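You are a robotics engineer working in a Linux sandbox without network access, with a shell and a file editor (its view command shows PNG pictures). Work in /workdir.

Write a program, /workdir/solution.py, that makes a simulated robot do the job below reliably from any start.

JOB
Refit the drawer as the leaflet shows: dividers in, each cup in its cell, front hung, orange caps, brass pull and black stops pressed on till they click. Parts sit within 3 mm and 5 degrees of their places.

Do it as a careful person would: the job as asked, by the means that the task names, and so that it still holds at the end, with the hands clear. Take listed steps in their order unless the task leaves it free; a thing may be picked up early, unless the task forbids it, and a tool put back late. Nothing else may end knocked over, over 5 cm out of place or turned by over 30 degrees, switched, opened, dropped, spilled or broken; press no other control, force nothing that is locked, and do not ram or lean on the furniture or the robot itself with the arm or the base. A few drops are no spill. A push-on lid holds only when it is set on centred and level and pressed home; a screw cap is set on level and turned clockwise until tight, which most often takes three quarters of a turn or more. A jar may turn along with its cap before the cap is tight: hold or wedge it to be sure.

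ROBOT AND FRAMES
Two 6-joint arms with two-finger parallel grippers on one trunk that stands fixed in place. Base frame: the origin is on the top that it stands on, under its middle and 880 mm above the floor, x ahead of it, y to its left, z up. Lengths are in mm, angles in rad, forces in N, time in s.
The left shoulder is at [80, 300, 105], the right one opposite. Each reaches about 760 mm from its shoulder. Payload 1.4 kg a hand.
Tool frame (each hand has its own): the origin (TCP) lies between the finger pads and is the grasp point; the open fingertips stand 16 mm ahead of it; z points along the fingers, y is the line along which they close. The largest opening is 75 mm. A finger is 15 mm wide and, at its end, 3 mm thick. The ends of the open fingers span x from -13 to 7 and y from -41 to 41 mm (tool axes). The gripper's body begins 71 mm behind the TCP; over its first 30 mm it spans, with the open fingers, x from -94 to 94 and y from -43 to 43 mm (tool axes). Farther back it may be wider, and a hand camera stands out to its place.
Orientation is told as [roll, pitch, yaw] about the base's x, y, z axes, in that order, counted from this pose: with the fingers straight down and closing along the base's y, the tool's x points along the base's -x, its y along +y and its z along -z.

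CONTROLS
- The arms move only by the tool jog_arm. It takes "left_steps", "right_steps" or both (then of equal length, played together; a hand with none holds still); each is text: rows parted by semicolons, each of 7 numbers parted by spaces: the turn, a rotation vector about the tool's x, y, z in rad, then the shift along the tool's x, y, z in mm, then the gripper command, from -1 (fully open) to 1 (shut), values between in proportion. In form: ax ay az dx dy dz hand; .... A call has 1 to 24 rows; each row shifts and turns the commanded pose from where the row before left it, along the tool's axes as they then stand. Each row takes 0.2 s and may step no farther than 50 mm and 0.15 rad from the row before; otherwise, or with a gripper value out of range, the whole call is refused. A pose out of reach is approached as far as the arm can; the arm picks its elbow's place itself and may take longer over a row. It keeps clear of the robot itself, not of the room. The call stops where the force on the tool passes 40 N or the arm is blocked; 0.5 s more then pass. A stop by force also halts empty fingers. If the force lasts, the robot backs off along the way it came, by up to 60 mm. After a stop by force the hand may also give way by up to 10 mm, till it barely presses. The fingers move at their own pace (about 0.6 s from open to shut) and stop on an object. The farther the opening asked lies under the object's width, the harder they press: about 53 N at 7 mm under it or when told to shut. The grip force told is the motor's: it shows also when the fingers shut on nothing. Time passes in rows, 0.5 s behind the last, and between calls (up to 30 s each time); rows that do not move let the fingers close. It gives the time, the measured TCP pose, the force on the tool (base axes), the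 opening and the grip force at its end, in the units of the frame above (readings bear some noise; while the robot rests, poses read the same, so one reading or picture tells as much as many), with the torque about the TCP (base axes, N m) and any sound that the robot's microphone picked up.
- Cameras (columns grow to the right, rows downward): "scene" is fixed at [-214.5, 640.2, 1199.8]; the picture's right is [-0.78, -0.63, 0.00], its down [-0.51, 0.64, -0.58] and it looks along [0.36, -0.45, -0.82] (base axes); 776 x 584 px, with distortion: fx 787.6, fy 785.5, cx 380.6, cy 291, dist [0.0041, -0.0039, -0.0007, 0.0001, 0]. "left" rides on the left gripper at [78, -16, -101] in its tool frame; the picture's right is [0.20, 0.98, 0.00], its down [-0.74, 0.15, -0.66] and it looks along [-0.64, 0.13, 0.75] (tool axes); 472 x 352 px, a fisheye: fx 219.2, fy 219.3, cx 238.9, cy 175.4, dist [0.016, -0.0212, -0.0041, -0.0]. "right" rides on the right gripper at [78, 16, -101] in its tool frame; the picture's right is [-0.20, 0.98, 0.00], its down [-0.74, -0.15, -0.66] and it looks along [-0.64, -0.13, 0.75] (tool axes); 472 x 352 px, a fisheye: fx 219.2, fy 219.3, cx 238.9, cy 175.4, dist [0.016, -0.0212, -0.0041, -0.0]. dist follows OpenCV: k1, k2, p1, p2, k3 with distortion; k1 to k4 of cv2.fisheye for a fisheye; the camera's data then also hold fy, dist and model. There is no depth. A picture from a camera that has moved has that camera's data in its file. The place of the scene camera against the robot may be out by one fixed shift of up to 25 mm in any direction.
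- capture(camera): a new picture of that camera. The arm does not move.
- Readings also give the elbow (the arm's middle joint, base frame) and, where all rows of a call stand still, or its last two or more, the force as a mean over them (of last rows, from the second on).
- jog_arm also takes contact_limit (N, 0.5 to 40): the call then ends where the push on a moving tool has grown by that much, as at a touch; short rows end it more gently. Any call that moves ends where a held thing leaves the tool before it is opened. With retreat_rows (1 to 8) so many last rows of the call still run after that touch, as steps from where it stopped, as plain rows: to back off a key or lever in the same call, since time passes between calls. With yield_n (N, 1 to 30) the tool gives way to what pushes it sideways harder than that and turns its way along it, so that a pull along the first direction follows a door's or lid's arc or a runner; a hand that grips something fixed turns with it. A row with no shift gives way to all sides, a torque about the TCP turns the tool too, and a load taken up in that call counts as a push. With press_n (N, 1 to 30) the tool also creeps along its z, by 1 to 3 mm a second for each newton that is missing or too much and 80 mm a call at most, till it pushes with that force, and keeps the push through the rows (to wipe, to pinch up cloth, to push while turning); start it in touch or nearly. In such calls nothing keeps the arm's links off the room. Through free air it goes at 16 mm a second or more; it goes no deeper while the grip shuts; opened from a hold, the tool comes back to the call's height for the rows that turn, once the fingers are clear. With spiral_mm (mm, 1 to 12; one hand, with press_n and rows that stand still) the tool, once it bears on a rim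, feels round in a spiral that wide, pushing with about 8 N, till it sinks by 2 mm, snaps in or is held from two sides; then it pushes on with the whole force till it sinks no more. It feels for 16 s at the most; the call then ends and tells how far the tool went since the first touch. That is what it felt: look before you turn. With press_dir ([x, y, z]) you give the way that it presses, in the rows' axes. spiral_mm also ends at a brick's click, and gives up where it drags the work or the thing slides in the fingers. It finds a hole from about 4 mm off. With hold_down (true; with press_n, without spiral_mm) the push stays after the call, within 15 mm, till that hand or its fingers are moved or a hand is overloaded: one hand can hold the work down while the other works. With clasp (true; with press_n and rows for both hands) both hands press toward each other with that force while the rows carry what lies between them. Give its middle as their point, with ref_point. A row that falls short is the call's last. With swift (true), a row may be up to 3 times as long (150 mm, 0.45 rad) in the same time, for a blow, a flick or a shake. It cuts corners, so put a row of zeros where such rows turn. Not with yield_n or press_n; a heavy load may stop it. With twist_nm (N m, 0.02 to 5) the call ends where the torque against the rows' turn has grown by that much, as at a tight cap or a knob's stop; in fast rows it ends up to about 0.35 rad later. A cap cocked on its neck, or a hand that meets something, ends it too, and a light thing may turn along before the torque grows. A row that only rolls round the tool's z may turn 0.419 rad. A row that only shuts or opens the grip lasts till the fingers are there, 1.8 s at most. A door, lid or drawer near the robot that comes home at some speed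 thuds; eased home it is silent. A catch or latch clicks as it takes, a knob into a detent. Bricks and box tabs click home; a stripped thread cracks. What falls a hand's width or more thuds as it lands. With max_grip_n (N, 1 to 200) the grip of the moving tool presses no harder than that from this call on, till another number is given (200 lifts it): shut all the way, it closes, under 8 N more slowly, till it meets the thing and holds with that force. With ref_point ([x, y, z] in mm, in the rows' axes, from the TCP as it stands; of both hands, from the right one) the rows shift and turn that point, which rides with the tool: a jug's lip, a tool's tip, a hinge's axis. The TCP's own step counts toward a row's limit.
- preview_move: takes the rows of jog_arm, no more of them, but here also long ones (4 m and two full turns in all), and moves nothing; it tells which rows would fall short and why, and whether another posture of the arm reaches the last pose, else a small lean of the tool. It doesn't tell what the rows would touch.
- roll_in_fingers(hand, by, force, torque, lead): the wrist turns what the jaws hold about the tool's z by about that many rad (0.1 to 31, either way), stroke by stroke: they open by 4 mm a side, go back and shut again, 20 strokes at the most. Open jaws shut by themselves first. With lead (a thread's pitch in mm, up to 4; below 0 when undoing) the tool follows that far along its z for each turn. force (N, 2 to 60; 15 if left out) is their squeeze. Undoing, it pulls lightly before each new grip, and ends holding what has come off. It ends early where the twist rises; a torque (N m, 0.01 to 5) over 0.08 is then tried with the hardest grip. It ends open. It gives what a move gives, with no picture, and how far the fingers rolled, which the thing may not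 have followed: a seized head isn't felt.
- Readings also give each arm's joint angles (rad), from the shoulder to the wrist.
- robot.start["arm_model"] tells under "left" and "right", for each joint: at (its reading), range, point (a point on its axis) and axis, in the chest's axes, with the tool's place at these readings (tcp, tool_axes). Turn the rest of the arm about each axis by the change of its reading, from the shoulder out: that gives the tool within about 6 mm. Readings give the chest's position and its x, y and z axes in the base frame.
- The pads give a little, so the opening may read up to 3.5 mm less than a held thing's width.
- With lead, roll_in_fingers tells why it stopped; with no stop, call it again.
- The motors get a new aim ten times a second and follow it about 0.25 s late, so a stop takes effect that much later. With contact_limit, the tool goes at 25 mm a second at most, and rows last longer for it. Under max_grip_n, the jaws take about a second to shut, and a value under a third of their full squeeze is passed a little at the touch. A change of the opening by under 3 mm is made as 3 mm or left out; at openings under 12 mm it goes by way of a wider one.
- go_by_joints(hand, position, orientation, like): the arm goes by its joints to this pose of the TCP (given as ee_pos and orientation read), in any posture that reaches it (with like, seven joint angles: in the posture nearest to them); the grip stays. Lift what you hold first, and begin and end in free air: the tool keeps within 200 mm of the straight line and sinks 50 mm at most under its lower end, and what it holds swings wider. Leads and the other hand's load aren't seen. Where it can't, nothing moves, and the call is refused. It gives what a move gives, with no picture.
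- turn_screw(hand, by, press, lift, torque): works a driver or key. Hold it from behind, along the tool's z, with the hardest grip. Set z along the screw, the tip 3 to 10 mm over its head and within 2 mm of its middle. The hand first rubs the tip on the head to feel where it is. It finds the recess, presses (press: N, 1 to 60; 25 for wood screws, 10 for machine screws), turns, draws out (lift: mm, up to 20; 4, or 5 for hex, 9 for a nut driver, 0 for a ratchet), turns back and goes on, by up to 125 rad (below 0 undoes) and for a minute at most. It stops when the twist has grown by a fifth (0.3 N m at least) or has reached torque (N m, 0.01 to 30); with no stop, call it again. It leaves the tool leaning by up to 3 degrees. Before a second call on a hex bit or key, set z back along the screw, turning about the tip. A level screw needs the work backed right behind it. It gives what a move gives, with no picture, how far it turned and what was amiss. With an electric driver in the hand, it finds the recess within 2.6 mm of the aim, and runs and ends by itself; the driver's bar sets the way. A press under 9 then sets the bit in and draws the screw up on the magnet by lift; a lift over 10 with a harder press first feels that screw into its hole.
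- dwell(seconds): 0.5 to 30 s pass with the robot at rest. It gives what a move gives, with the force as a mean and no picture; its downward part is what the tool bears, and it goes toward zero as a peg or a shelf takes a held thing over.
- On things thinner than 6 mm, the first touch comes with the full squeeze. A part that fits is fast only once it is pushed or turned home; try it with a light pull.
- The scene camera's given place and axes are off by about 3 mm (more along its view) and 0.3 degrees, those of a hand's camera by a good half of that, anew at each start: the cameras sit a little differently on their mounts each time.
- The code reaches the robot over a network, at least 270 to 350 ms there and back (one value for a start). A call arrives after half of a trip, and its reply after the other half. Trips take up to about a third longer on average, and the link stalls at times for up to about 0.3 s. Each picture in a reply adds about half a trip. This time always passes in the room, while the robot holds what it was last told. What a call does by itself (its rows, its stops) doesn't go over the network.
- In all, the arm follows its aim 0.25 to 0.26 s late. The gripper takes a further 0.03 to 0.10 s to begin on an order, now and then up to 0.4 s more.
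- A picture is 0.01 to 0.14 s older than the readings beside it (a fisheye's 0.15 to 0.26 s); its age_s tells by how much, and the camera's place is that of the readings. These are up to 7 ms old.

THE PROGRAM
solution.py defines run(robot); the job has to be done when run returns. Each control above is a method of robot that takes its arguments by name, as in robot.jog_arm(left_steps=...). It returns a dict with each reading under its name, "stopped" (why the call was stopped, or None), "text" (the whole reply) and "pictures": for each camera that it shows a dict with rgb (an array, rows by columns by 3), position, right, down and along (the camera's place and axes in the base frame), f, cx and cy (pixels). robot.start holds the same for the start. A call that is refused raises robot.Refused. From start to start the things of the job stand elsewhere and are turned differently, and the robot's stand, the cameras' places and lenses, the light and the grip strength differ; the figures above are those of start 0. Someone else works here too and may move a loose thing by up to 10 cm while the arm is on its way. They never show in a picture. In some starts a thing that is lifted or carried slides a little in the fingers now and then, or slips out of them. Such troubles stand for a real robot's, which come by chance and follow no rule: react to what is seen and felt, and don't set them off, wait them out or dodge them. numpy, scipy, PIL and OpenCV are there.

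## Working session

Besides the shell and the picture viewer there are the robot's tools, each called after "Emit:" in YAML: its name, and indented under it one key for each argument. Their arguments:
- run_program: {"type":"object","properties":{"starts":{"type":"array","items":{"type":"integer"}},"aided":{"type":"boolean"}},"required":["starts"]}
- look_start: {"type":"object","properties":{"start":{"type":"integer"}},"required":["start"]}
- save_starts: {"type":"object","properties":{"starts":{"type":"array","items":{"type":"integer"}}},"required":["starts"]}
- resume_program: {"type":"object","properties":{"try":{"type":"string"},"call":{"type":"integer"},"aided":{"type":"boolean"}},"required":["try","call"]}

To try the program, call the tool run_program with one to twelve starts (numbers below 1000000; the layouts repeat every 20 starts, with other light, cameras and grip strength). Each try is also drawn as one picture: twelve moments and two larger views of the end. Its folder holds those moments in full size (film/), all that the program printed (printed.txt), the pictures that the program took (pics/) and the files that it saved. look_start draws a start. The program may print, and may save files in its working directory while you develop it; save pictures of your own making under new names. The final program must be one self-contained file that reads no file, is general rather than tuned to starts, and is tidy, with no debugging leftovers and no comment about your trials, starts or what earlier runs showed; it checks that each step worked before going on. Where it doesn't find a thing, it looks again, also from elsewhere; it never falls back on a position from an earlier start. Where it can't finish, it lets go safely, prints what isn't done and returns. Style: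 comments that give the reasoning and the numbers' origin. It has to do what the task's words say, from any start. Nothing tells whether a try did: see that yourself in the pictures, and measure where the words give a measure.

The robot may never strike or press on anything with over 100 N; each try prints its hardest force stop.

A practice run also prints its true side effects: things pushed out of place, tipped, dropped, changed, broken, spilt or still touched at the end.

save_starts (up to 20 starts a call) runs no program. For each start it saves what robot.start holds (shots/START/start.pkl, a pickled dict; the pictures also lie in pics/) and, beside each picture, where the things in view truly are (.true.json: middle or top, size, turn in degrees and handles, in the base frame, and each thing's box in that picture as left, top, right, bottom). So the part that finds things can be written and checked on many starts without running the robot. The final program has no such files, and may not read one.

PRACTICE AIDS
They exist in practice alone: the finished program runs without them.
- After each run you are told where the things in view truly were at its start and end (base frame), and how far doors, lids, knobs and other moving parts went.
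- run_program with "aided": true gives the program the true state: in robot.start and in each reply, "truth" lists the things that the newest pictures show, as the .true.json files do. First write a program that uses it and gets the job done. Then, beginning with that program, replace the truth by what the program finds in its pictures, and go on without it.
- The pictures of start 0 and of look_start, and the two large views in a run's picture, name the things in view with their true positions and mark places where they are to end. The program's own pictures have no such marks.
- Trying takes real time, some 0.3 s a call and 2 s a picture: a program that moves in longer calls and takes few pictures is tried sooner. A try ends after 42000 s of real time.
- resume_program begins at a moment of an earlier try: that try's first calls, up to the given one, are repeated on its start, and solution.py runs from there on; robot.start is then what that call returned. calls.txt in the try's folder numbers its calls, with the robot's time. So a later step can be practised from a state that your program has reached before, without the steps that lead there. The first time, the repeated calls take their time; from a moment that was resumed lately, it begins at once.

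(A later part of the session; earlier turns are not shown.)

Emit:
run_program:
  starts: [20,21,22,23,24,25,26,27,28,29,30,31]

```text
start 20: the program ran to its end; ended at 77 s after 44 calls; force stops 0; side effects: none; picture: runs/016_start20/film.png
truly, at the start (base frame, mm): long divider middle [330.0, 408.0, 34.0], turned 0.0 degrees; long divider middle [330.0, 371.0, 34.0], turned 0.0 degrees; short divider middle [285.0, 334.0, 34.0], turned 0.0 degrees; short divider middle [285.0, 297.0, 34.0], turned 0.0 degrees; short divider middle [285.0, 260.0, 34.0], turned 0.0 degrees; short divider middle [285.0, 223.0, 34.0], turned 0.0 degrees; sage drawer front panel middle [340.0, -393.0, 62.0], turned 0.0 degrees; red insert cup middle [315.0, -309.0, 42.0], turned -90.0 degrees; blue insert cup middle [315.0, -227.0, 42.0], turned -90.0 degrees; yellow insert cup middle [407.0, -244.0, 42.0], turned -90.0 degrees; white insert cup middle [407.0, -326.0, 42.0], turned -90.0 degrees; brass edge pull middle [183.0, -292.0, 30.0], turned -90.0 degrees; locking cap middle [250.0, -213.0, 24.0], turned -90.0 degrees; rubber stop middle [250.0, -306.0, 23.0], turned -90.0 degrees; locking cap middle [250.0, -259.0, 24.0], turned -90.0 degrees; rubber stop middle [193.0, -213.0, 23.0], turned -90.0 degrees
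truly, at the end (base frame, mm): long divider middle [330.0, 408.0, 34.0], turned 0.0 degrees; long divider middle [330.0, 371.0, 34.0], turned 0.0 degrees; short divider middle [285.0, 334.0, 34.0], turned 0.0 degrees; short divider middle [285.0, 297.0, 34.0], turned 0.0 degrees; short divider middle [285.0, 260.0, 34.0], turned 0.0 degrees; short divider middle [285.0, 223.0, 34.0], turned 0.0 degrees; sage drawer front panel middle [340.0, -393.0, 62.0], turned 0.0 degrees; red insert cup middle [315.0, -309.0, 42.0], turned -90.0 degrees; blue insert cup middle [315.0, -227.0, 42.0], turned -90.0 degrees; yellow insert cup middle [407.0, -244.0, 42.0], turned -90.0 degrees; white insert cup middle [407.0, -326.0, 42.0], turned -90.0 degrees; brass edge pull middle [183.0, -292.0, 30.0], turned -90.0 degrees; locking cap middle [250.0, -213.0, 24.0], turned -90.0 degrees; rubber stop middle [250.0, -306.0, 23.0], turned -90.0 degrees; locking cap middle [250.0, -259.0, 24.0], turned -90.0 degrees; rubber stop middle [193.0, -213.0, 23.0], turned -90.0 degrees
[0 0s] === STEP 0 real 0
[2 3s] opening l 0 -> 0.0
[5 10s] look l [0.53] 1 innov [  3.86   0.53   0.46   1.59 -15.9  -23.42]
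[6 10s] route l to [277.  70. 150.] [ -0.   -8.6 -17.2] ok
[8 15s] look l [0.56] 1 innov [ 0.32 -0.84 -1.48 15.21  4.69  0.33]
[9 15s] route l to [331.4 269.9 157. ] [  -0.    10.2 -130.2] ok
[11 22s] look l [0.44] 1 innov [-1.34  0.62 -0.02 -6.43  0.16 -2.3 ]
[12 22s] route l to [340.4 329.5 151.8] [  0.    9.9 -78. ] ok
[14 27s] look l [0.45] 1 innov [ 0.98 -1.16 -0.07  1.64  0.71  4.01]
[15 27s] route l to [326.1 271.5 150.3] [  0.    0.6 -71.7] ok
[17 30s] look l [0.46] 1 innov [-0.14  0.32 -0.3  -1.16  0.86  1.58]
[18 30s] route l to [347.7 320.4 147. ] [  0.    9.3 -79.7] ok
[20 34s] look l [0.45] 1 innov [ 0.13  0.45  0.35  0.32  0.75 -0.69]
[21 34s] route l to [297.3 301.5 159.2] [-0.  -5.7  0. ] ok
[24 43s] opening r 0 -> 0.0
[27 50s] look r [0.51] 1 innov [ 7.32 -0.57  0.37  4.93 -0.53 47.28]
[28 50s] route r to [277. -70. 150.] [-0.  -8.6 17.2] ok
[30 55s] look r [0.51] 1 innov [ 1.76  0.34 -2.89 -6.34 -7.28 -3.56]
[31 55s] route r to [ 265.1 -319.5  153.5] [ 0.  -4.2 80. ] ok
[33 61s] look r [0.41] 1 innov [-3.15  3.31 -4.39 14.63  7.37  1.58]
[34 61s] route r to [ 324.  -307.8  152.3] [-0.   7.6 73.6] ok
[36 65s] look r [0.39] 1 innov [ 0.07 -0.27 -0.48 -2.32 -3.66 -2.46]
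[37 65s] route r to [ 315.1 -315.5  159. ] [ 0.  -3.4 82.3] ok
[39 68s] look r [0.41] 1 innov [-0.37 -0.33  0.61 -0.28 -0.19 -1.2 ]
[40 68s] route r to [ 369.1 -374.3  154.8] [ 0.   0.6 74.4] ok
[42 72s] look r [0.44] 1 innov [-0.16 -0.86  0.89  0.64 -4.33  3.08]
[43 72s] route r to [ 292.2 -295.6  157.2] [ 0.9 -5.5 -0. ] ok
[44 77s] END real 69

start 21: the program ran to its end; ended at 69 s after 44 calls; force stops 0; side effects: none; picture: runs/016_start21/film.png
truly, at the start (base frame, mm): long divider middle [330.0, 408.0, 34.0], turned 0.0 degrees; long divider middle [330.0, 371.0, 34.0], turned 0.0 degrees; short divider middle [285.0, 334.0, 34.0], turned 0.0 degrees; short divider middle [285.0, 297.0, 34.0], turned 0.0 degrees; short divider middle [285.0, 260.0, 34.0], turned 0.0 degrees; short divider middle [285.0, 223.0, 34.0], turned 0.0 degrees; sage drawer front panel middle [340.0, -393.0, 62.0], turned 0.0 degrees; red insert cup middle [315.0, -309.0, 42.0], turned -90.0 degrees; blue insert cup middle [315.0, -227.0, 42.0], turned -90.0 degrees; yellow insert cup middle [407.0, -244.0, 42.0], turned -90.0 degrees; white insert cup middle [407.0, -326.0, 42.0], turned -90.0 degrees; brass edge pull middle [183.0, -292.0, 30.0], turned -90.0 degrees; locking cap middle [250.0, -213.0, 24.0], turned -90.0 degrees; rubber stop middle [250.0, -306.0, 23.0], turned -90.0 degrees; locking cap middle [234.0, -272.0, 24.0], turned -141.0 degrees; rubber stop middle [193.0, -213.0, 23.0], turned -90.0 degrees
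truly, at the end (base frame, mm): long divider middle [330.0, 408.0, 34.0], turned 0.0 degrees; long divider middle [330.0, 371.0, 34.0], turned 0.0 degrees; short divider middle [285.0, 334.0, 34.0], turned 0.0 degrees; short divider middle [285.0, 297.0, 34.0], turned 0.0 degrees; short divider middle [285.0, 260.0, 34.0], turned 0.0 degrees; short divider middle [285.0, 223.0, 34.0], turned 0.0 degrees; sage drawer front panel middle [340.0, -393.0, 62.0], turned 0.0 degrees; red insert cup middle [315.0, -309.0, 42.0], turned -90.0 degrees; blue insert cup middle [315.0, -227.0, 42.0], turned -90.0 degrees; yellow insert cup middle [407.0, -244.0, 42.0], turned -90.0 degrees; white insert cup middle [407.0, -326.0, 42.0], turned -90.0 degrees; brass edge pull middle [183.0, -292.0, 30.0], turned -90.0 degrees; locking cap middle [250.0, -213.0, 24.0], turned -90.0 degrees; rubber stop middle [250.0, -306.0, 23.0], turned -90.0 degrees; locking cap middle [234.0, -272.0, 24.0], turned -141.0 degrees; rubber stop middle [193.0, -213.0, 23.0], turned -90.0 degrees
[0 0s] === STEP 0 real 0
[2 3s] opening l 0 -> 0.0
[5 10s] look l [0.45] 1 innov [ -9.6  -10.14  -4.98 -41.84 -47.    51.63]
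[6 10s] route l to [277.  70. 150.] [ -0.   -8.6 -17.2] ok
[8 15s] look l [0.53] 1 innov [ -1.22  -0.23  -2.76  -1.4  -10.3    4.8 ]
[9 15s] route l to [240.5 185.  161.2] [ -0.   -6.4 -27.4] ok
[11 19s] look l [0.44] 1 innov [ 0.93  2.03  0.87 -3.65 -2.21 -3.44]
[12 19s] route l to [188.5 245.7 146.7] [  0.  -10.2 -41.8] ok
[14 22s] look l [0.39] 1 innov [ 0.48  0.73 -0.4   0.15 -0.85 -1.94]
[15 22s] route l to [257.1 273.5 147. ] [  0.   -9.2 -68.2] ok
[17 26s] look l [0.38] 1 innov [ 0.11  0.15 -1.36 -1.96  5.64 -1.14]
[18 26s] route l to [310.4 289.6 145.8] [  0.  -18.3 -66. ] ok
[20 30s] look l [0.38] 1 innov [ 1.   -0.51  0.75 -2.64 -5.39 -3.44]
[21 30s] route l to [298.9 301.5 159.6] [-0.1 -5.5 -0.4] ok
[24 37s] opening r 0 -> 0.0
[27 44s] look r [0.52] 1 innov [ -2.81   3.16  -1.41  27.71 -15.67 -15.76]
[28 44s] route r to [277. -70. 150.] [ 0.  -8.6 17.2] ok
[30 49s] look r [0.57] 1 innov [ 1.14 -1.12 -3.32  4.41 -6.77 -3.17]
[31 49s] route r to [ 259.  -304.6  149. ] [ 0.  -1.4 55.3] ok
[33 55s] look r [0.53] 1 innov [-1.01 -0.67  0.59  3.76  2.83 -0.74]
[34 55s] route r to [ 259.2 -323.3  147.8] [-0.   0.8 46.6] ok
[36 58s] look r [0.51] 1 innov [ 0.72 -0.97  1.41  0.73 -1.59 -1.49]
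[37 58s] route r to [ 251.8 -289.3  147.9] [ 0.  -5.5 69.1] ok
[39 61s] look r [0.49] 1 innov [-0.88 -0.1  -0.39  0.    2.97  1.  ]
[40 61s] route r to [ 304.6 -296.   149.1] [-0.  -9.1 68.5] ok
[42 65s] look r [0.38] 1 innov [-0.79 -1.1   0.13  1.03  1.48 -2.4 ]
[43 65s] route r to [ 296.5 -301.5  161.1] [-0.2 -5.5  0. ] ok
[44 69s] END real 64

start 22: the program ran to its end; ended at 81 s after 44 calls; force stops 0; side effects: none; picture: runs/016_start22/film.png
truly, at the start (base frame, mm): long divider middle [330.0, 408.0, 34.0], turned 0.0 degrees; long divider middle [330.0, 371.0, 34.0], turned 0.0 degrees; short divider middle [285.0, 334.0, 34.0], turned 0.0 degrees; short divider middle [285.0, 297.0, 34.0], turned 0.0 degrees; short divider middle [285.0, 260.0, 34.0], turned 0.0 degrees; short divider middle [285.0, 223.0, 34.0], turned 0.0 degrees; sage drawer front panel middle [340.0, -393.0, 62.0], turned 0.0 degrees; red insert cup middle [315.0, -309.0, 42.0], turned -90.0 degrees; blue insert cup middle [315.0, -227.0, 42.0], turned -90.0 degrees; yellow insert cup middle [407.0, -244.0, 42.0], turned -90.0 degrees; white insert cup middle [407.0, -326.0, 42.0], turned -90.0 degrees; brass edge pull middle [183.0, -292.0, 30.0], turned -90.0 degrees; locking cap middle [250.0, -213.0, 24.0], turned -90.0 degrees; rubber stop middle [250.0, -306.0, 23.0], turned -90.0 degrees; locking cap middle [250.0, -259.0, 24.0], turned -90.0 degrees; rubber stop middle [212.0, -209.0, 23.0], turned 176.0 degrees
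truly, at the end (base frame, mm): long divider middle [330.0, 408.0, 34.0], turned 0.0 degrees; long divider middle [330.0, 371.0, 34.0], turned 0.0 degrees; short divider middle [285.0, 334.0, 34.0], turned 0.0 degrees; short divider middle [285.0, 297.0, 34.0], turned 0.0 degrees; short divider middle [285.0, 260.0, 34.0], turned 0.0 degrees; short divider middle [285.0, 223.0, 34.0], turned 0.0 degrees; sage drawer front panel middle [340.0, -393.0, 62.0], turned 0.0 degrees; red insert cup middle [315.0, -309.0, 42.0], turned -90.0 degrees; blue insert cup middle [315.0, -227.0, 42.0], turned -90.0 degrees; yellow insert cup middle [407.0, -244.0, 42.0], turned -90.0 degrees; white insert cup middle [407.0, -326.0, 42.0], turned -90.0 degrees; brass edge pull middle [183.0, -292.0, 30.0], turned -90.0 degrees; locking cap middle [250.0, -213.0, 24.0], turned -90.0 degrees; rubber stop middle [250.0, -306.0, 23.0], turned -90.0 degrees; locking cap middle [250.0, -259.0, 24.0], turned -90.0 degrees; rubber stop middle [212.0, -209.0, 23.0], turned 176.0 degrees
[0 0s] === STEP 0 real 0
[2 3s] opening l 0 -> 0.0
[5 10s] look l [0.41] 1 innov [ -0.21  -8.1   -0.53  22.2  -27.76  36.68]
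[6 10s] route l to [277.  70. 150.] [  0.   -8.6 -17.2] ok
[8 15s] look l [0.46] 1 innov [ -4.39   2.4   -3.33  -4.1  -13.55   7.63]
[9 15s] route l to [331.4 269.9 157. ] [   0.    10.2 -130.2] ok
[11 22s] look l [0.36] 1 innov [-4.67 -1.06 -0.27  5.46  6.02 -3.38]
[12 22s] route l to [314.5 262.6 147.4] [  0.   -0.  -77.4] ok
[14 28s] look l [0.38] 1 innov [-0.93  0.07  1.86  0.56 -5.09  5.66]
[15 28s] route l to [326.1 271.5 150.3] [  0.    0.6 -71.7] ok
[17 31s] look l [0.37] 1 innov [ 0.39  0.02  1.31  0.94 -0.32  1.21]
[18 31s] route l to [347.7 320.4 147. ] [  0.    9.3 -79.7] ok
[20 35s] look l [0.35] 1 innov [ 1.39 -0.28 -1.71 -2.52  0.31 -2.82]
[21 35s] route l to [291.8 302.4 160.9] [ 0.1 -6.2 -0.2] ok
[24 44s] opening r 0 -> 0.0
[27 52s] look r [0.49] 1 innov [ -3.95  -0.4    2.06  21.29  -4.33 -34.38]
[28 52s] route r to [277. -70. 150.] [-0.  -8.6 17.2] ok
[30 57s] look r [0.5] 1 innov [-4.43  0.81 -3.96  1.62 -8.99 -1.66]
[31 57s] route r to [ 265.1 -319.5  153.5] [ 0.  -4.2 80. ] ok
[33 63s] look r [0.4] 1 innov [-1.97  1.95 -3.73 14.12  8.88  0.4 ]
[34 63s] route r to [ 391.1 -322.   146. ] [ 0.   1.2 82. ] ok
[36 68s] look r [0.45] 1 innov [ 0.03 -0.06 -0.49 -4.75  0.12 -0.93]
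[37 68s] route r to [ 315.1 -315.5  159. ] [-0.  -3.4 82.3] ok
[39 71s] look r [0.4] 1 innov [-0.4  -0.19 -0.04  0.89  1.84 -0.42]
[40 71s] route r to [ 369.1 -374.3  154.8] [ 0.   0.6 74.4] ok
[42 76s] look r [0.45] 1 innov [ 0.27 -0.14  0.78  0.85 -1.88  3.63]
[43 76s] route r to [ 292.8 -296.3  158. ] [ 0.6 -5.4 -0. ] ok
[44 80s] END real 69

start 23: the program ran to its end; ended at 79 s after 44 calls; force stops 0; side effects: none; picture: runs/016_start23/film.png
truly, at the start (base frame, mm): long divider middle [330.0, 408.0, 34.0], turned 0.0 degrees; long divider middle [330.0, 371.0, 34.0], turned 0.0 degrees; short divider middle [285.0, 334.0, 34.0], turned 0.0 degrees; short divider middle [285.0, 297.0, 34.0], turned 0.0 degrees; short divider middle [285.0, 260.0, 34.0], turned 0.0 degrees; short divider middle [285.0, 223.0, 34.0], turned 0.0 degrees; sage drawer front panel middle [340.0, -393.0, 62.0], turned 0.0 degrees; red insert cup middle [315.0, -309.0, 42.0], turned -90.0 degrees; blue insert cup middle [315.0, -227.0, 42.0], turned -90.0 degrees; yellow insert cup middle [407.0, -244.0, 42.0], turned -90.0 degrees; white insert cup middle [407.0, -326.0, 42.0], turned -90.0 degrees; brass edge pull middle [183.0, -292.0, 30.0], turned -90.0 degrees; locking cap middle [250.0, -213.0, 24.0], turned -90.0 degrees; rubber stop middle [257.0, -299.0, 23.0], turned -136.0 degrees; locking cap middle [250.0, -259.0, 24.0], turned -90.0 degrees; rubber stop middle [193.0, -213.0, 23.0], turned -90.0 degrees
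truly, at the end (base frame, mm): long divider middle [330.0, 408.0, 34.0], turned 0.0 degrees; long divider middle [330.0, 371.0, 34.0], turned 0.0 degrees; short divider middle [285.0, 334.0, 34.0], turned 0.0 degrees; short divider middle [285.0, 297.0, 34.0], turned 0.0 degrees; short divider middle [285.0, 260.0, 34.0], turned 0.0 degrees; short divider middle [285.0, 223.0, 34.0], turned 0.0 degrees; sage drawer front panel middle [340.0, -393.0, 62.0], turned 0.0 degrees; red insert cup middle [315.0, -309.0, 42.0], turned -90.0 degrees; blue insert cup middle [315.0, -227.0, 42.0], turned -90.0 degrees; yellow insert cup middle [407.0, -244.0, 42.0], turned -90.0 degrees; white insert cup middle [407.0, -326.0, 42.0], turned -90.0 degrees; brass edge pull middle [183.0, -292.0, 30.0], turned -90.0 degrees; locking cap middle [250.0, -213.0, 24.0], turned -90.0 degrees; rubber stop middle [257.0, -299.0, 23.0], turned -136.0 degrees; locking cap middle [250.0, -259.0, 24.0], turned -90.0 degrees; rubber stop middle [193.0, -213.0, 23.0], turned -90.0 degrees
[0 0s] === STEP 0 real 0
[2 3s] opening l 0 -> 0.0
[5 10s] look l [0.42] 1 innov [ -0.92  -0.75  -3.2  -16.61  26.8   50.27]
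[6 10s] route l to [277.  70. 150.] [ -0.   -8.6 -17.2] ok
[8 15s] look l [0.51] 1 innov [ -2.48   1.37  -3.29  -3.17 -12.81   4.29]
[9 15s] route l to [331.4 269.9 157. ] [   0.    10.2 -130.2] ok
[11 22s] look l [0.41] 1 innov [-3.69  0.81  0.99  5.09  6.69 -2.95]
[12 22s] route l to [340.4 329.5 151.8] [  0.    9.9 -78. ] ok
[14 27s] look l [0.39] 1 innov [-0.12 -1.38  0.73 -4.38 -1.91  6.41]
[15 27s] route l to [425.8 353.2 145.2] [ -0.   13.5 -86. ] ok
[17 31s] look l [0.42] 1 innov [ 0.73  0.06 -0.13  3.54  4.89 -1.89]
[18 31s] route l to [347.7 320.4 147. ] [  0.    9.3 -79.7] ok
[20 35s] look l [0.4] 1 innov [-1.23  0.45 -0.52 -2.48 -0.2   2.33]
[21 35s] route l to [294.3 301.  160.4] [ 0.1 -5.7  0.1] ok
[24 43s] opening r 0 -> 0.0
[27 51s] look r [0.44] 1 innov [  9.04   0.35   3.12 -35.97   7.57  10.75]
[28 51s] route r to [277. -70. 150.] [ 0.  -8.6 17.2] ok
[30 56s] look r [0.49] 1 innov [-1.3  -3.51 -1.02 -1.43 -7.7  -1.9 ]
[31 56s] route r to [ 265.1 -319.5  153.5] [-0.  -4.2 80. ] ok
[33 62s] look r [0.34] 1 innov [-4.2   2.15 -2.08  8.02  7.01  1.67]
[34 62s] route r to [ 324.  -307.8  152.3] [ 0.   7.6 73.6] ok
[36 65s] look r [0.34] 1 innov [ 0.13 -0.24 -0.38 -0.04 -2.37 -2.45]
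[37 65s] route r to [ 315.1 -315.5  159. ] [-0.  -3.4 82.3] ok
[39 69s] look r [0.35] 1 innov [-0.1   0.04 -0.12  0.09  1.59 -0.05]
[40 69s] route r to [ 404.6 -322.2  147.5] [-0.  16.  82.1] ok
[42 73s] look r [0.35] 1 innov [ 0.14  0.11 -0.63 -1.12 -0.18  0.69]
[43 73s] route r to [ 290.9 -298.2  157.7] [ 0.2 -5.4 -0.1] ok
[44 79s] END real 70

start 24: the program ran to its end; ended at 83 s after 45 calls; force stops 0; side effects: none; picture: runs/016_start24/film.png
truly, at the start (base frame, mm): long divider middle [330.0, 408.0, 34.0], turned 0.0 degrees; long divider middle [330.0, 371.0, 34.0], turned 0.0 degrees; short divider middle [285.0, 334.0, 34.0], turned 0.0 degrees; short divider middle [285.0, 297.0, 34.0], turned 0.0 degrees; short divider middle [285.0, 260.0, 34.0], turned 0.0 degrees; short divider middle [285.0, 223.0, 34.0], turned 0.0 degrees; sage drawer front panel middle [340.0, -393.0, 62.0], turned 0.0 degrees; red insert cup middle [315.0, -309.0, 42.0], turned -90.0 degrees; blue insert cup middle [315.0, -227.0, 42.0], turned -90.0 degrees; yellow insert cup middle [407.0, -244.0, 42.0], turned -90.0 degrees; white insert cup middle [395.0, -315.0, 42.0], turned -99.0 degrees; brass edge pull middle [183.0, -292.0, 30.0], turned -90.0 degrees; locking cap middle [250.0, -213.0, 24.0], turned -90.0 degrees; rubber stop middle [250.0, -306.0, 23.0], turned -90.0 degrees; locking cap middle [250.0, -259.0, 24.0], turned -90.0 degrees; rubber stop middle [193.0, -213.0, 23.0], turned -90.0 degrees
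truly, at the end (base frame, mm): long divider middle [330.0, 408.0, 34.0], turned 0.0 degrees; long divider middle [330.0, 371.0, 34.0], turned 0.0 degrees; short divider middle [285.0, 334.0, 34.0], turned 0.0 degrees; short divider middle [285.0, 297.0, 34.0], turned 0.0 degrees; short divider middle [285.0, 260.0, 34.0], turned 0.0 degrees; short divider middle [285.0, 223.0, 34.0], turned 0.0 degrees; sage drawer front panel middle [340.0, -393.0, 62.0], turned 0.0 degrees; red insert cup middle [315.0, -309.0, 42.0], turned -90.0 degrees; blue insert cup middle [315.0, -227.0, 42.0], turned -90.0 degrees; yellow insert cup middle [407.0, -244.0, 42.0], turned -90.0 degrees; white insert cup middle [395.0, -315.0, 42.0], turned -99.0 degrees; brass edge pull middle [183.0, -292.0, 30.0], turned -90.0 degrees; locking cap middle [250.0, -213.0, 24.0], turned -90.0 degrees; rubber stop middle [250.0, -306.0, 23.0], turned -90.0 degrees; locking cap middle [250.0, -259.0, 24.0], turned -90.0 degrees; rubber stop middle [193.0, -213.0, 23.0], turned -90.0 degrees
[0 0s] === STEP 0 real 0
[2 3s] opening l 0 -> 0.0
[5 10s] look l [0.37] 1 innov [  3.02  -5.97   1.42  12.56 -47.97  -7.34]
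[6 10s] route l to [277.  70. 150.] [ -0.   -8.6 -17.2] ok
[8 15s] look l [0.41] 1 innov [ -3.84   1.14  -3.91   3.95 -17.12   6.6 ]
[9 15s] route l to [331.4 269.9 157. ] [   0.    10.2 -130.2] ok
[11 22s] look l [0.32, 0.33, 0.32] 7 innov [-5.75  1.98 -0.93 -6.54  8.79 -5.31]
[12 22s] route l to [296.2 259.6 146.2] [ -0.   -0.6 -72.4] ok
[14 27s] look l [0.32, 0.32, 0.31] 7 innov [-1.08 -1.52  1.41  3.89 -3.33  3.95]
[15 27s] route l to [256.4 330.  146. ] [ -0.  -17.1 -72.7] ok
[17 31s] look l [0.29, 0.29, 0.29] 7 innov [ -2.64  -3.27  -2.91 -16.16  -0.84   1.75]
[18 31s] route l to [269.7 296.9 149.8] [   0.    13.3 -131.3] ok
[20 36s] look l [0.33, 0.33, 0.33] 7 innov [ 1.01 -0.43  0.43 -0.65 -6.99 -2.83]
[21 36s] route l to [290.  301.4 161.4] [-0.1 -5.9 -0.1] ok
[25 48s] opening r 0 -> 0.0
[28 55s] look r [0.5] 1 innov [  1.79   6.35  -2.79  35.16 -58.85  61.66]
[29 55s] route r to [277. -70. 150.] [ 0.  -8.6 17.2] ok
[31 60s] look r [0.47] 1 innov [ 6.26 -1.07 -1.58 -5.04 -2.34 -1.63]
[32 60s] route r to [ 266.5 -271.7  160.3] [  0.   17.1 122.5] ok
[34 66s] look r [0.44] 1 innov [-1.59 -0.52  0.83 -5.19 10.03  1.17]
[35 66s] route r to [ 306.3 -360.6  151.2] [ -0.  -17.1  66.1] ok
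[37 72s] look r [0.39] 1 innov [ 0.74  2.79 -0.93  4.57  3.8   1.53]
[38 72s] route r to [ 307.7 -311.2  150.1] [-0.  -4.8 67.5] ok
[40 75s] look r [0.34] 1 innov [ 0.36 -0.22 -0.25  0.58  2.37 -3.33]
[41 75s] route r to [ 291.2 -338.6  146.8] [ 0.   4.4 68.5] ok
[43 79s] look r [0.37] 1 innov [ 1.59  1.65 -2.89  5.18  1.3   4.12]
[44 79s] route r to [ 295.7 -299.1  156.5] [ 0.1 -5.2  0.1] ok
[45 83s] END real 75

start 25: the program ran to its end; ended at 76 s after 44 calls; force stops 0; side effects: none; picture: runs/016_start25/film.png
truly, at the start (base frame, mm): long divider middle [330.0, 408.0, 34.0], turned 0.0 degrees; long divider middle [330.0, 371.0, 34.0], turned 0.0 degrees; short divider middle [285.0, 334.0, 34.0], turned 0.0 degrees; short divider middle [285.0, 297.0, 34.0], turned 0.0 degrees; short divider middle [285.0, 260.0, 34.0], turned 0.0 degrees; short divider middle [285.0, 223.0, 34.0], turned 0.0 degrees; sage drawer front panel middle [340.0, -393.0, 62.0], turned 0.0 degrees; red insert cup middle [315.0, -309.0, 42.0], turned -90.0 degrees; blue insert cup middle [315.0, -227.0, 42.0], turned -90.0 degrees; yellow insert cup middle [407.0, -244.0, 42.0], turned -90.0 degrees; white insert cup middle [407.0, -326.0, 42.0], turned -90.0 degrees; brass edge pull middle [183.0, -292.0, 30.0], turned -90.0 degrees; locking cap middle [248.0, -222.0, 24.0], turned 28.0 degrees; rubber stop middle [250.0, -306.0, 23.0], turned -90.0 degrees; locking cap middle [250.0, -259.0, 24.0], turned -90.0 degrees; rubber stop middle [193.0, -213.0, 23.0], turned -90.0 degrees
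truly, at the end (base frame, mm): long divider middle [330.0, 408.0, 34.0], turned 0.0 degrees; long divider middle [330.0, 371.0, 34.0], turned 0.0 degrees; short divider middle [285.0, 334.0, 34.0], turned 0.0 degrees; short divider middle [285.0, 297.0, 34.0], turned 0.0 degrees; short divider middle [285.0, 260.0, 34.0], turned 0.0 degrees; short divider middle [285.0, 223.0, 34.0], turned 0.0 degrees; sage drawer front panel middle [340.0, -393.0, 62.0], turned 0.0 degrees; red insert cup middle [315.0, -309.0, 42.0], turned -90.0 degrees; blue insert cup middle [315.0, -227.0, 42.0], turned -90.0 degrees; yellow insert cup middle [407.0, -244.0, 42.0], turned -90.0 degrees; white insert cup middle [407.0, -326.0, 42.0], turned -90.0 degrees; brass edge pull middle [183.0, -292.0, 30.0], turned -90.0 degrees; locking cap middle [248.0, -222.0, 24.0], turned 28.0 degrees; rubber stop middle [250.0, -306.0, 23.0], turned -90.0 degrees; locking cap middle [250.0, -259.0, 24.0], turned -90.0 degrees; rubber stop middle [193.0, -213.0, 23.0], turned -90.0 degrees
[0 0s] === STEP 0 real 0
[2 3s] opening l 0 -> 0.0
[5 10s] look l [0.48] 1 innov [ 20.98   8.38  -0.41  24.67  76.72 -75.59]
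[6 10s] route l to [277.  70. 150.] [ -0.   -8.6 -17.2] ok
[8 15s] look l [0.52] 1 innov [ 9.02  0.7  -0.15 33.96 -1.47 -3.61]
[9 15s] route l to [211.7 212.1 159.1] [  0.    0.7 -44.2] ok
[11 20s] look l [0.45] 1 innov [-0.81 -0.67 -0.48  1.29 -1.5  -0.64]
[12 20s] route l to [340.4 329.5 151.8] [  0.    9.9 -78. ] ok
[14 25s] look l [0.4] 1 innov [ 0.08 -1.02  2.11 -2.77  2.    6.67]
[15 25s] route l to [327.3 335.3 161.5] [  0.   10.5 -76.1] ok
[17 28s] look l [0.38] 1 innov [ 0.24  0.21 -0.06  1.63  1.53 -0.07]
[18 28s] route l to [347.7 320.4 147. ] [  0.    9.3 -79.7] ok
[20 32s] look l [0.39] 1 innov [ 0.03  0.16  0.51  1.41  2.11 -1.28]
[21 32s] route l to [297.1 295.9 160.5] [ 0.1 -5.9  0.2] ok
[24 40s] opening r 0 -> 0.0
[27 48s] look r [0.56] 1 innov [ 9.75 -5.05  4.51 -7.08 74.95  7.94]
[28 48s] route r to [277. -70. 150.] [ 0.  -8.6 17.2] ok
[30 53s] look r [0.61] 1 innov [  3.16  -1.16  -2.14 -10.89  -4.2    3.68]
[31 53s] route r to [ 354.5 -280.1  146.6] [-0.  16.5 79.4] ok
[33 58s] look r [0.45] 1 innov [ 0.98  2.3   1.14  0.71 -0.52 -4.06]
[34 58s] route r to [ 324.  -307.8  152.3] [-0.   7.6 73.6] ok
[36 62s] look r [0.39] 1 innov [-1.33  0.21 -0.73  0.6   4.08  1.35]
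[37 62s] route r to [ 343.2 -279.4  165.2] [-0.  10.  80.7] ok
[39 66s] look r [0.47] 1 innov [ 0.96  0.89 -2.41  3.56  4.66  1.53]
[40 66s] route r to [ 404.6 -322.2  147.5] [ 0.  16.  82.1] ok
[42 70s] look r [0.42] 1 innov [ 0.66  0.93 -1.19 -1.45  2.85  4.53]
[43 70s] route r to [ 296.  -297.2  154.7] [-0.1 -5.  -0.1] ok
[44 76s] END real 71

start 26: the program ran to its end; ended at 73 s after 44 calls; force stops 0; side effects: none; picture: runs/016_start26/film.png
truly, at the start (base frame, mm): long divider middle [330.0, 408.0, 34.0], turned 0.0 degrees; long divider middle [330.0, 371.0, 34.0], turned 0.0 degrees; short divider middle [285.0, 334.0, 34.0], turned 0.0 degrees; short divider middle [285.0, 297.0, 34.0], turned 0.0 degrees; short divider middle [285.0, 260.0, 34.0], turned 0.0 degrees; short divider middle [285.0, 223.0, 34.0], turned 0.0 degrees; sage drawer front panel middle [340.0, -393.0, 62.0], turned 0.0 degrees; red insert cup middle [315.0, -309.0, 42.0], turned -90.0 degrees; blue insert cup middle [315.0, -227.0, 42.0], turned -90.0 degrees; yellow insert cup middle [407.0, -244.0, 42.0], turned -90.0 degrees; white insert cup middle [407.0, -326.0, 42.0], turned -90.0 degrees; brass edge pull middle [183.0, -292.0, 30.0], turned -90.0 degrees; locking cap middle [255.0, -199.0, 24.0], turned 151.0 degrees; rubber stop middle [250.0, -306.0, 23.0], turned -90.0 degrees; locking cap middle [250.0, -259.0, 24.0], turned -90.0 degrees; rubber stop middle [180.0, -210.0, 23.0], turned 11.0 degrees
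truly, at the end (base frame, mm): long divider middle [330.0, 408.0, 34.0], turned 0.0 degrees; long divider middle [330.0, 371.0, 34.0], turned 0.0 degrees; short divider middle [285.0, 334.0, 34.0], turned 0.0 degrees; short divider middle [285.0, 297.0, 34.0], turned 0.0 degrees; short divider middle [285.0, 260.0, 34.0], turned 0.0 degrees; short divider middle [285.0, 223.0, 34.0], turned 0.0 degrees; sage drawer front panel middle [340.0, -393.0, 62.0], turned 0.0 degrees; red insert cup middle [315.0, -309.0, 42.0], turned -90.0 degrees; blue insert cup middle [315.0, -227.0, 42.0], turned -90.0 degrees; yellow insert cup middle [407.0, -244.0, 42.0], turned -90.0 degrees; white insert cup middle [407.0, -326.0, 42.0], turned -90.0 degrees; brass edge pull middle [183.0, -292.0, 30.0], turned -90.0 degrees; locking cap middle [255.0, -199.0, 24.0], turned 151.0 degrees; rubber stop middle [250.0, -306.0, 23.0], turned -90.0 degrees; locking cap middle [250.0, -259.0, 24.0], turned -90.0 degrees; rubber stop middle [180.0, -210.0, 23.0], turned 11.0 degrees
[0 0s] === STEP 0 real 0
[2 3s] opening l 0 -> 0.0
[5 10s] look l [0.39] 1 innov [ 0.82  3.18  3.37  8.66 31.25 30.11]
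[6 10s] route l to [277.  70. 150.] [ -0.   -8.6 -17.2] ok
[8 15s] look l [0.45] 1 innov [ -6.4   -2.09  -5.16  -7.46 -18.69   3.73]
[9 15s] route l to [211.7 212.1 159.1] [ -0.    0.7 -44.2] ok
[11 19s] look l [0.38] 1 innov [-2.66 -3.25 -1.84 -3.94  2.19  1.91]
[12 19s] route l to [340.4 329.5 151.8] [  0.    9.9 -78. ] ok
[14 24s] look l [0.34] 1 innov [ 0.43 -0.96 -0.69 -8.23  4.94  1.02]
[15 24s] route l to [326.1 271.5 150.3] [ -0.    0.6 -71.7] ok
[17 27s] look l [0.37] 1 innov [-0.73 -0.12  0.44  2.04  1.9   2.94]
[18 27s] route l to [347.7 320.4 147. ] [  0.    9.3 -79.7] ok
[20 31s] look l [0.34] 1 innov [ 0.63  0.67  0.17  0.13 -1.12 -2.88]
[21 31s] route l to [290.9 295.7 157.9] [-0.1 -5.8  0.1] ok
[24 40s] opening r 0 -> 0.0
[27 47s] look r [0.41] 1 innov [ -2.28  -0.91  -2.42  37.44  10.66 -28.24]
[28 47s] route r to [277. -70. 150.] [-0.  -8.6 17.2] ok
[30 52s] look r [0.49] 1 innov [-0.87  0.99 -3.16 -2.07 -7.52 -4.81]
[31 52s] route r to [ 265.1 -319.5  153.5] [ 0.  -4.2 80. ] ok
[33 58s] look r [0.37] 1 innov [-0.4   2.27 -3.55  8.77  5.95 -0.45]
[34 58s] route r to [ 391.1 -322.   146. ] [-0.   1.2 82. ] ok
[36 61s] look r [0.37] 1 innov [ 0.04 -0.1  -0.55 -7.57 -2.06  0.18]
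[37 61s] route r to [ 315.1 -315.5  159. ] [ 0.  -3.4 82.3] ok
[39 65s] look r [0.37] 1 innov [-0.63  0.13 -0.42  1.99  1.17 -0.85]
[40 65s] route r to [ 304.6 -296.   149.1] [ 0.  -9.1 68.5] ok
[42 68s] look r [0.3, 0.3, 0.3] 7 innov [ 0.82  0.25 -0.08  0.38 -2.27  3.89]
[43 68s] route r to [ 295.8 -295.1  157.9] [ 0.5 -5.5  0.2] ok
[44 73s] END real 66

start 27: the program ran to its end; ended at 76 s after 44 calls; force stops 0; side effects: none; picture: runs/016_start27/film.png
truly, at the start (base frame, mm): long divider middle [330.0, 408.0, 34.0], turned 0.0 degrees; long divider middle [330.0, 371.0, 34.0], turned 0.0 degrees; short divider middle [285.0, 334.0, 34.0], turned 0.0 degrees; short divider middle [285.0, 297.0, 34.0], turned 0.0 degrees; short divider middle [285.0, 260.0, 34.0], turned 0.0 degrees; short divider middle [285.0, 223.0, 34.0], turned 0.0 degrees; sage drawer front panel middle [340.0, -393.0, 62.0], turned 0.0 degrees; red insert cup middle [315.0, -309.0, 42.0], turned -90.0 degrees; blue insert cup middle [315.0, -227.0, 42.0], turned -90.0 degrees; yellow insert cup middle [407.0, -244.0, 42.0], turned -90.0 degrees; white insert cup middle [407.0, -326.0, 42.0], turned -90.0 degrees; brass edge pull middle [183.0, -292.0, 30.0], turned -90.0 degrees; locking cap middle [250.0, -213.0, 24.0], turned -90.0 degrees; rubber stop middle [250.0, -306.0, 23.0], turned -90.0 degrees; locking cap middle [250.0, -259.0, 24.0], turned -90.0 degrees; rubber stop middle [198.0, -200.0, 23.0], turned -45.0 degrees
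truly, at the end (base frame, mm): long divider middle [330.0, 408.0, 34.0], turned 0.0 degrees; long divider middle [330.0, 371.0, 34.0], turned 0.0 degrees; short divider middle [285.0, 334.0, 34.0], turned 0.0 degrees; short divider middle [285.0, 297.0, 34.0], turned 0.0 degrees; short divider middle [285.0, 260.0, 34.0], turned 0.0 degrees; short divider middle [285.0, 223.0, 34.0], turned 0.0 degrees; sage drawer front panel middle [340.0, -393.0, 62.0], turned 0.0 degrees; red insert cup middle [315.0, -309.0, 42.0], turned -90.0 degrees; blue insert cup middle [315.0, -227.0, 42.0], turned -90.0 degrees; yellow insert cup middle [407.0, -244.0, 42.0], turned -90.0 degrees; white insert cup middle [407.0, -326.0, 42.0], turned -90.0 degrees; brass edge pull middle [183.0, -292.0, 30.0], turned -90.0 degrees; locking cap middle [250.0, -213.0, 24.0], turned -90.0 degrees; rubber stop middle [250.0, -306.0, 23.0], turned -90.0 degrees; locking cap middle [250.0, -259.0, 24.0], turned -90.0 degrees; rubber stop middle [198.0, -200.0, 23.0], turned -45.0 degrees
[0 0s] === STEP 0 real 0
[2 3s] opening l 0 -> 0.0
[5 10s] look l [0.45] 1 innov [-6.26  0.39  0.22  0.    4.98 61.75]
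[6 10s] route l to [277.  70. 150.] [ -0.   -8.6 -17.2] ok
[8 15s] look l [0.49] 1 innov [-6.15 -0.38 -3.22 -1.45 -6.36 -0.39]
[9 15s] route l to [331.4 269.9 157. ] [   0.    10.2 -130.2] ok
[11 22s] look l [0.39] 1 innov [-2.04  0.65  0.45 -4.79 -0.49 -0.27]
[12 22s] route l to [340.4 329.5 151.8] [  0.    9.9 -78. ] ok
[14 26s] look l [0.39] 1 innov [ 1.15 -1.9   0.36 -2.94  0.04  4.48]
[15 26s] route l to [326.1 271.5 150.3] [  0.    0.6 -71.7] ok
[17 30s] look l [0.42] 1 innov [ 0.17  0.16 -0.19 -1.13  2.66  0.43]
[18 30s] route l to [347.7 320.4 147. ] [  0.    9.3 -79.7] ok
[20 34s] look l [0.4] 1 innov [ 0.19  0.02 -0.06 -0.48  0.32 -0.14]
[21 34s] route l to [297.6 299.7 159.9] [-0.2 -5.8  0.1] ok
[24 42s] opening r 0 -> 0.0
[27 50s] look r [0.51] 1 innov [  1.46   1.59   2.94 -10.18   6.19 -30.67]
[28 50s] route r to [277. -70. 150.] [ 0.  -8.6 17.2] ok
[30 55s] look r [0.54] 1 innov [ -4.28  -0.97  -3.52   5.3  -14.72  -4.17]
[31 55s] route r to [ 265.1 -319.5  153.5] [ 0.  -4.2 80. ] ok
[33 61s] look r [0.38] 1 innov [-4.62  3.   -3.55  8.22  7.42  0.53]
[34 61s] route r to [ 324.  -307.8  152.3] [ 0.   7.6 73.6] ok
[36 64s] look r [0.39] 1 innov [ 0.57  0.49 -0.52 -3.17 -3.79 -0.56]
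[37 64s] route r to [ 315.1 -315.5  159. ] [-0.  -3.4 82.3] ok
[39 68s] look r [0.41] 1 innov [-0.02  0.28 -0.66  2.1   0.1   1.55]
[40 68s] route r to [ 369.1 -374.3  154.8] [ 0.   0.6 74.4] ok
[42 72s] look r [0.46] 1 innov [-1.18 -1.36  1.48 -2.81 -5.47  0.21]
[43 72s] route r to [ 290.3 -296.6  157.1] [ 0.6 -5.5 -0. ] ok
[44 76s] END real 69

start 28: the program ran to its end; ended at 80 s after 44 calls; force stops 0; side effects: none; picture: runs/016_start28/film.png
truly, at the start (base frame, mm): long divider middle [330.0, 408.0, 34.0], turned 0.0 degrees; long divider middle [330.0, 371.0, 34.0], turned 0.0 degrees; short divider middle [285.0, 334.0, 34.0], turned 0.0 degrees; short divider middle [285.0, 297.0, 34.0], turned 0.0 degrees; short divider middle [285.0, 260.0, 34.0], turned 0.0 degrees; short divider middle [285.0, 223.0, 34.0], turned 0.0 degrees; sage drawer front panel middle [340.0, -393.0, 62.0], turned 0.0 degrees; red insert cup middle [315.0, -309.0, 42.0], turned -90.0 degrees; blue insert cup middle [315.0, -227.0, 42.0], turned -90.0 degrees; yellow insert cup middle [407.0, -244.0, 42.0], turned -90.0 degrees; white insert cup middle [407.0, -326.0, 42.0], turned -90.0 degrees; brass edge pull middle [183.0, -292.0, 30.0], turned -90.0 degrees; locking cap middle [250.0, -213.0, 24.0], turned -90.0 degrees; rubber stop middle [250.0, -306.0, 23.0], turned -90.0 degrees; locking cap middle [250.0, -259.0, 24.0], turned -90.0 degrees; rubber stop middle [193.0, -213.0, 23.0], turned -90.0 degrees
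truly, at the end (base frame, mm): long divider middle [330.0, 408.0, 34.0], turned 0.0 degrees; long divider middle [330.0, 371.0, 34.0], turned 0.0 degrees; short divider middle [285.0, 334.0, 34.0], turned 0.0 degrees; short divider middle [285.0, 297.0, 34.0], turned 0.0 degrees; short divider middle [285.0, 260.0, 34.0], turned 0.0 degrees; short divider middle [285.0, 223.0, 34.0], turned 0.0 degrees; sage drawer front panel middle [340.0, -393.0, 62.0], turned 0.0 degrees; red insert cup middle [315.0, -309.0, 42.0], turned -90.0 degrees; blue insert cup middle [315.0, -227.0, 42.0], turned -90.0 degrees; yellow insert cup middle [407.0, -244.0, 42.0], turned -90.0 degrees; white insert cup middle [457.0, -316.0, 42.0], turned -90.0 degrees; brass edge pull middle [183.0, -292.0, 30.0], turned -90.0 degrees; locking cap middle [250.0, -213.0, 24.0], turned -90.0 degrees; rubber stop middle [250.0, -306.0, 23.0], turned -90.0 degrees; locking cap middle [250.0, -259.0, 24.0], turned -90.0 degrees; rubber stop middle [193.0, -213.0, 23.0], turned -90.0 degrees
[0 0s] === STEP 0 real 0
[2 3s] opening l 0 -> 0.0
[5 11s] look l [0.43] 1 innov [  7.68  -0.81  -0.19  24.97  -7.9  -37.26]
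[6 11s] route l to [277.  70. 150.] [ -0.   -8.6 -17.2] ok
[8 16s] look l [0.45] 1 innov [ 2.35  0.8  -1.29 -0.13 -5.59  1.24]
[9 16s] route l to [331.4 269.9 157. ] [   0.    10.2 -130.2] ok
[11 23s] look l [0.37] 1 innov [-3.08  0.95 -0.12 -0.7   4.25 -0.93]
[12 23s] route l to [364.4 328.5 147.2] [  0.    6.3 -78.8] ok
[14 28s] look l [0.36] 1 innov [-0.34 -2.29  0.96 -3.06  7.    4.5 ]
[15 28s] route l to [425.8 353.2 145.2] [  0.   13.5 -86. ] ok
[17 32s] look l [0.4] 1 innov [ 0.89  0.03  0.58  4.1   3.7  -1.27]
[18 32s] route l to [347.7 320.4 147. ] [ -0.    9.3 -79.7] ok
[20 36s] look l [0.37] 1 innov [-0.2  -0.05 -0.11 -1.44  0.34  4.97]
[21 36s] route l to [294.5 299.  159.3] [-0.2 -5.5  0.2] ok
[24 44s] opening r 0 -> 0.0
[27 52s] look r [0.44] 1 innov [  5.58   1.02   7.14 -32.78  -0.86  25.7 ]
[28 52s] route r to [277. -70. 150.] [ 0.  -8.6 17.2] ok
[30 57s] look r [0.44] 1 innov [  0.74   1.24  -2.4    4.89 -13.01  -2.17]
[31 57s] route r to [ 231.3 -196.3  166.9] [-0.  -1.4 17.3] ok
[33 61s] look r [0.39] 1 innov [-2.28  2.28 -0.47  3.21 -2.77  0.1 ]
[34 61s] route r to [ 324.  -307.8  152.3] [-0.   7.6 73.6] ok
[36 67s] look r [0.35] 1 innov [-0.7  -2.4   3.31  0.27 -3.29 -1.61]
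[37 67s] route r to [ 354.6 -295.9  165.4] [-0.   1.4 77.7] ok
[39 70s] look r [0.36] 1 innov [-0.09 -1.03 -0.26  1.11  2.4   0.05]
[40 70s] route r to [ 404.6 -322.2  147.5] [-0.  16.  82.1] ok
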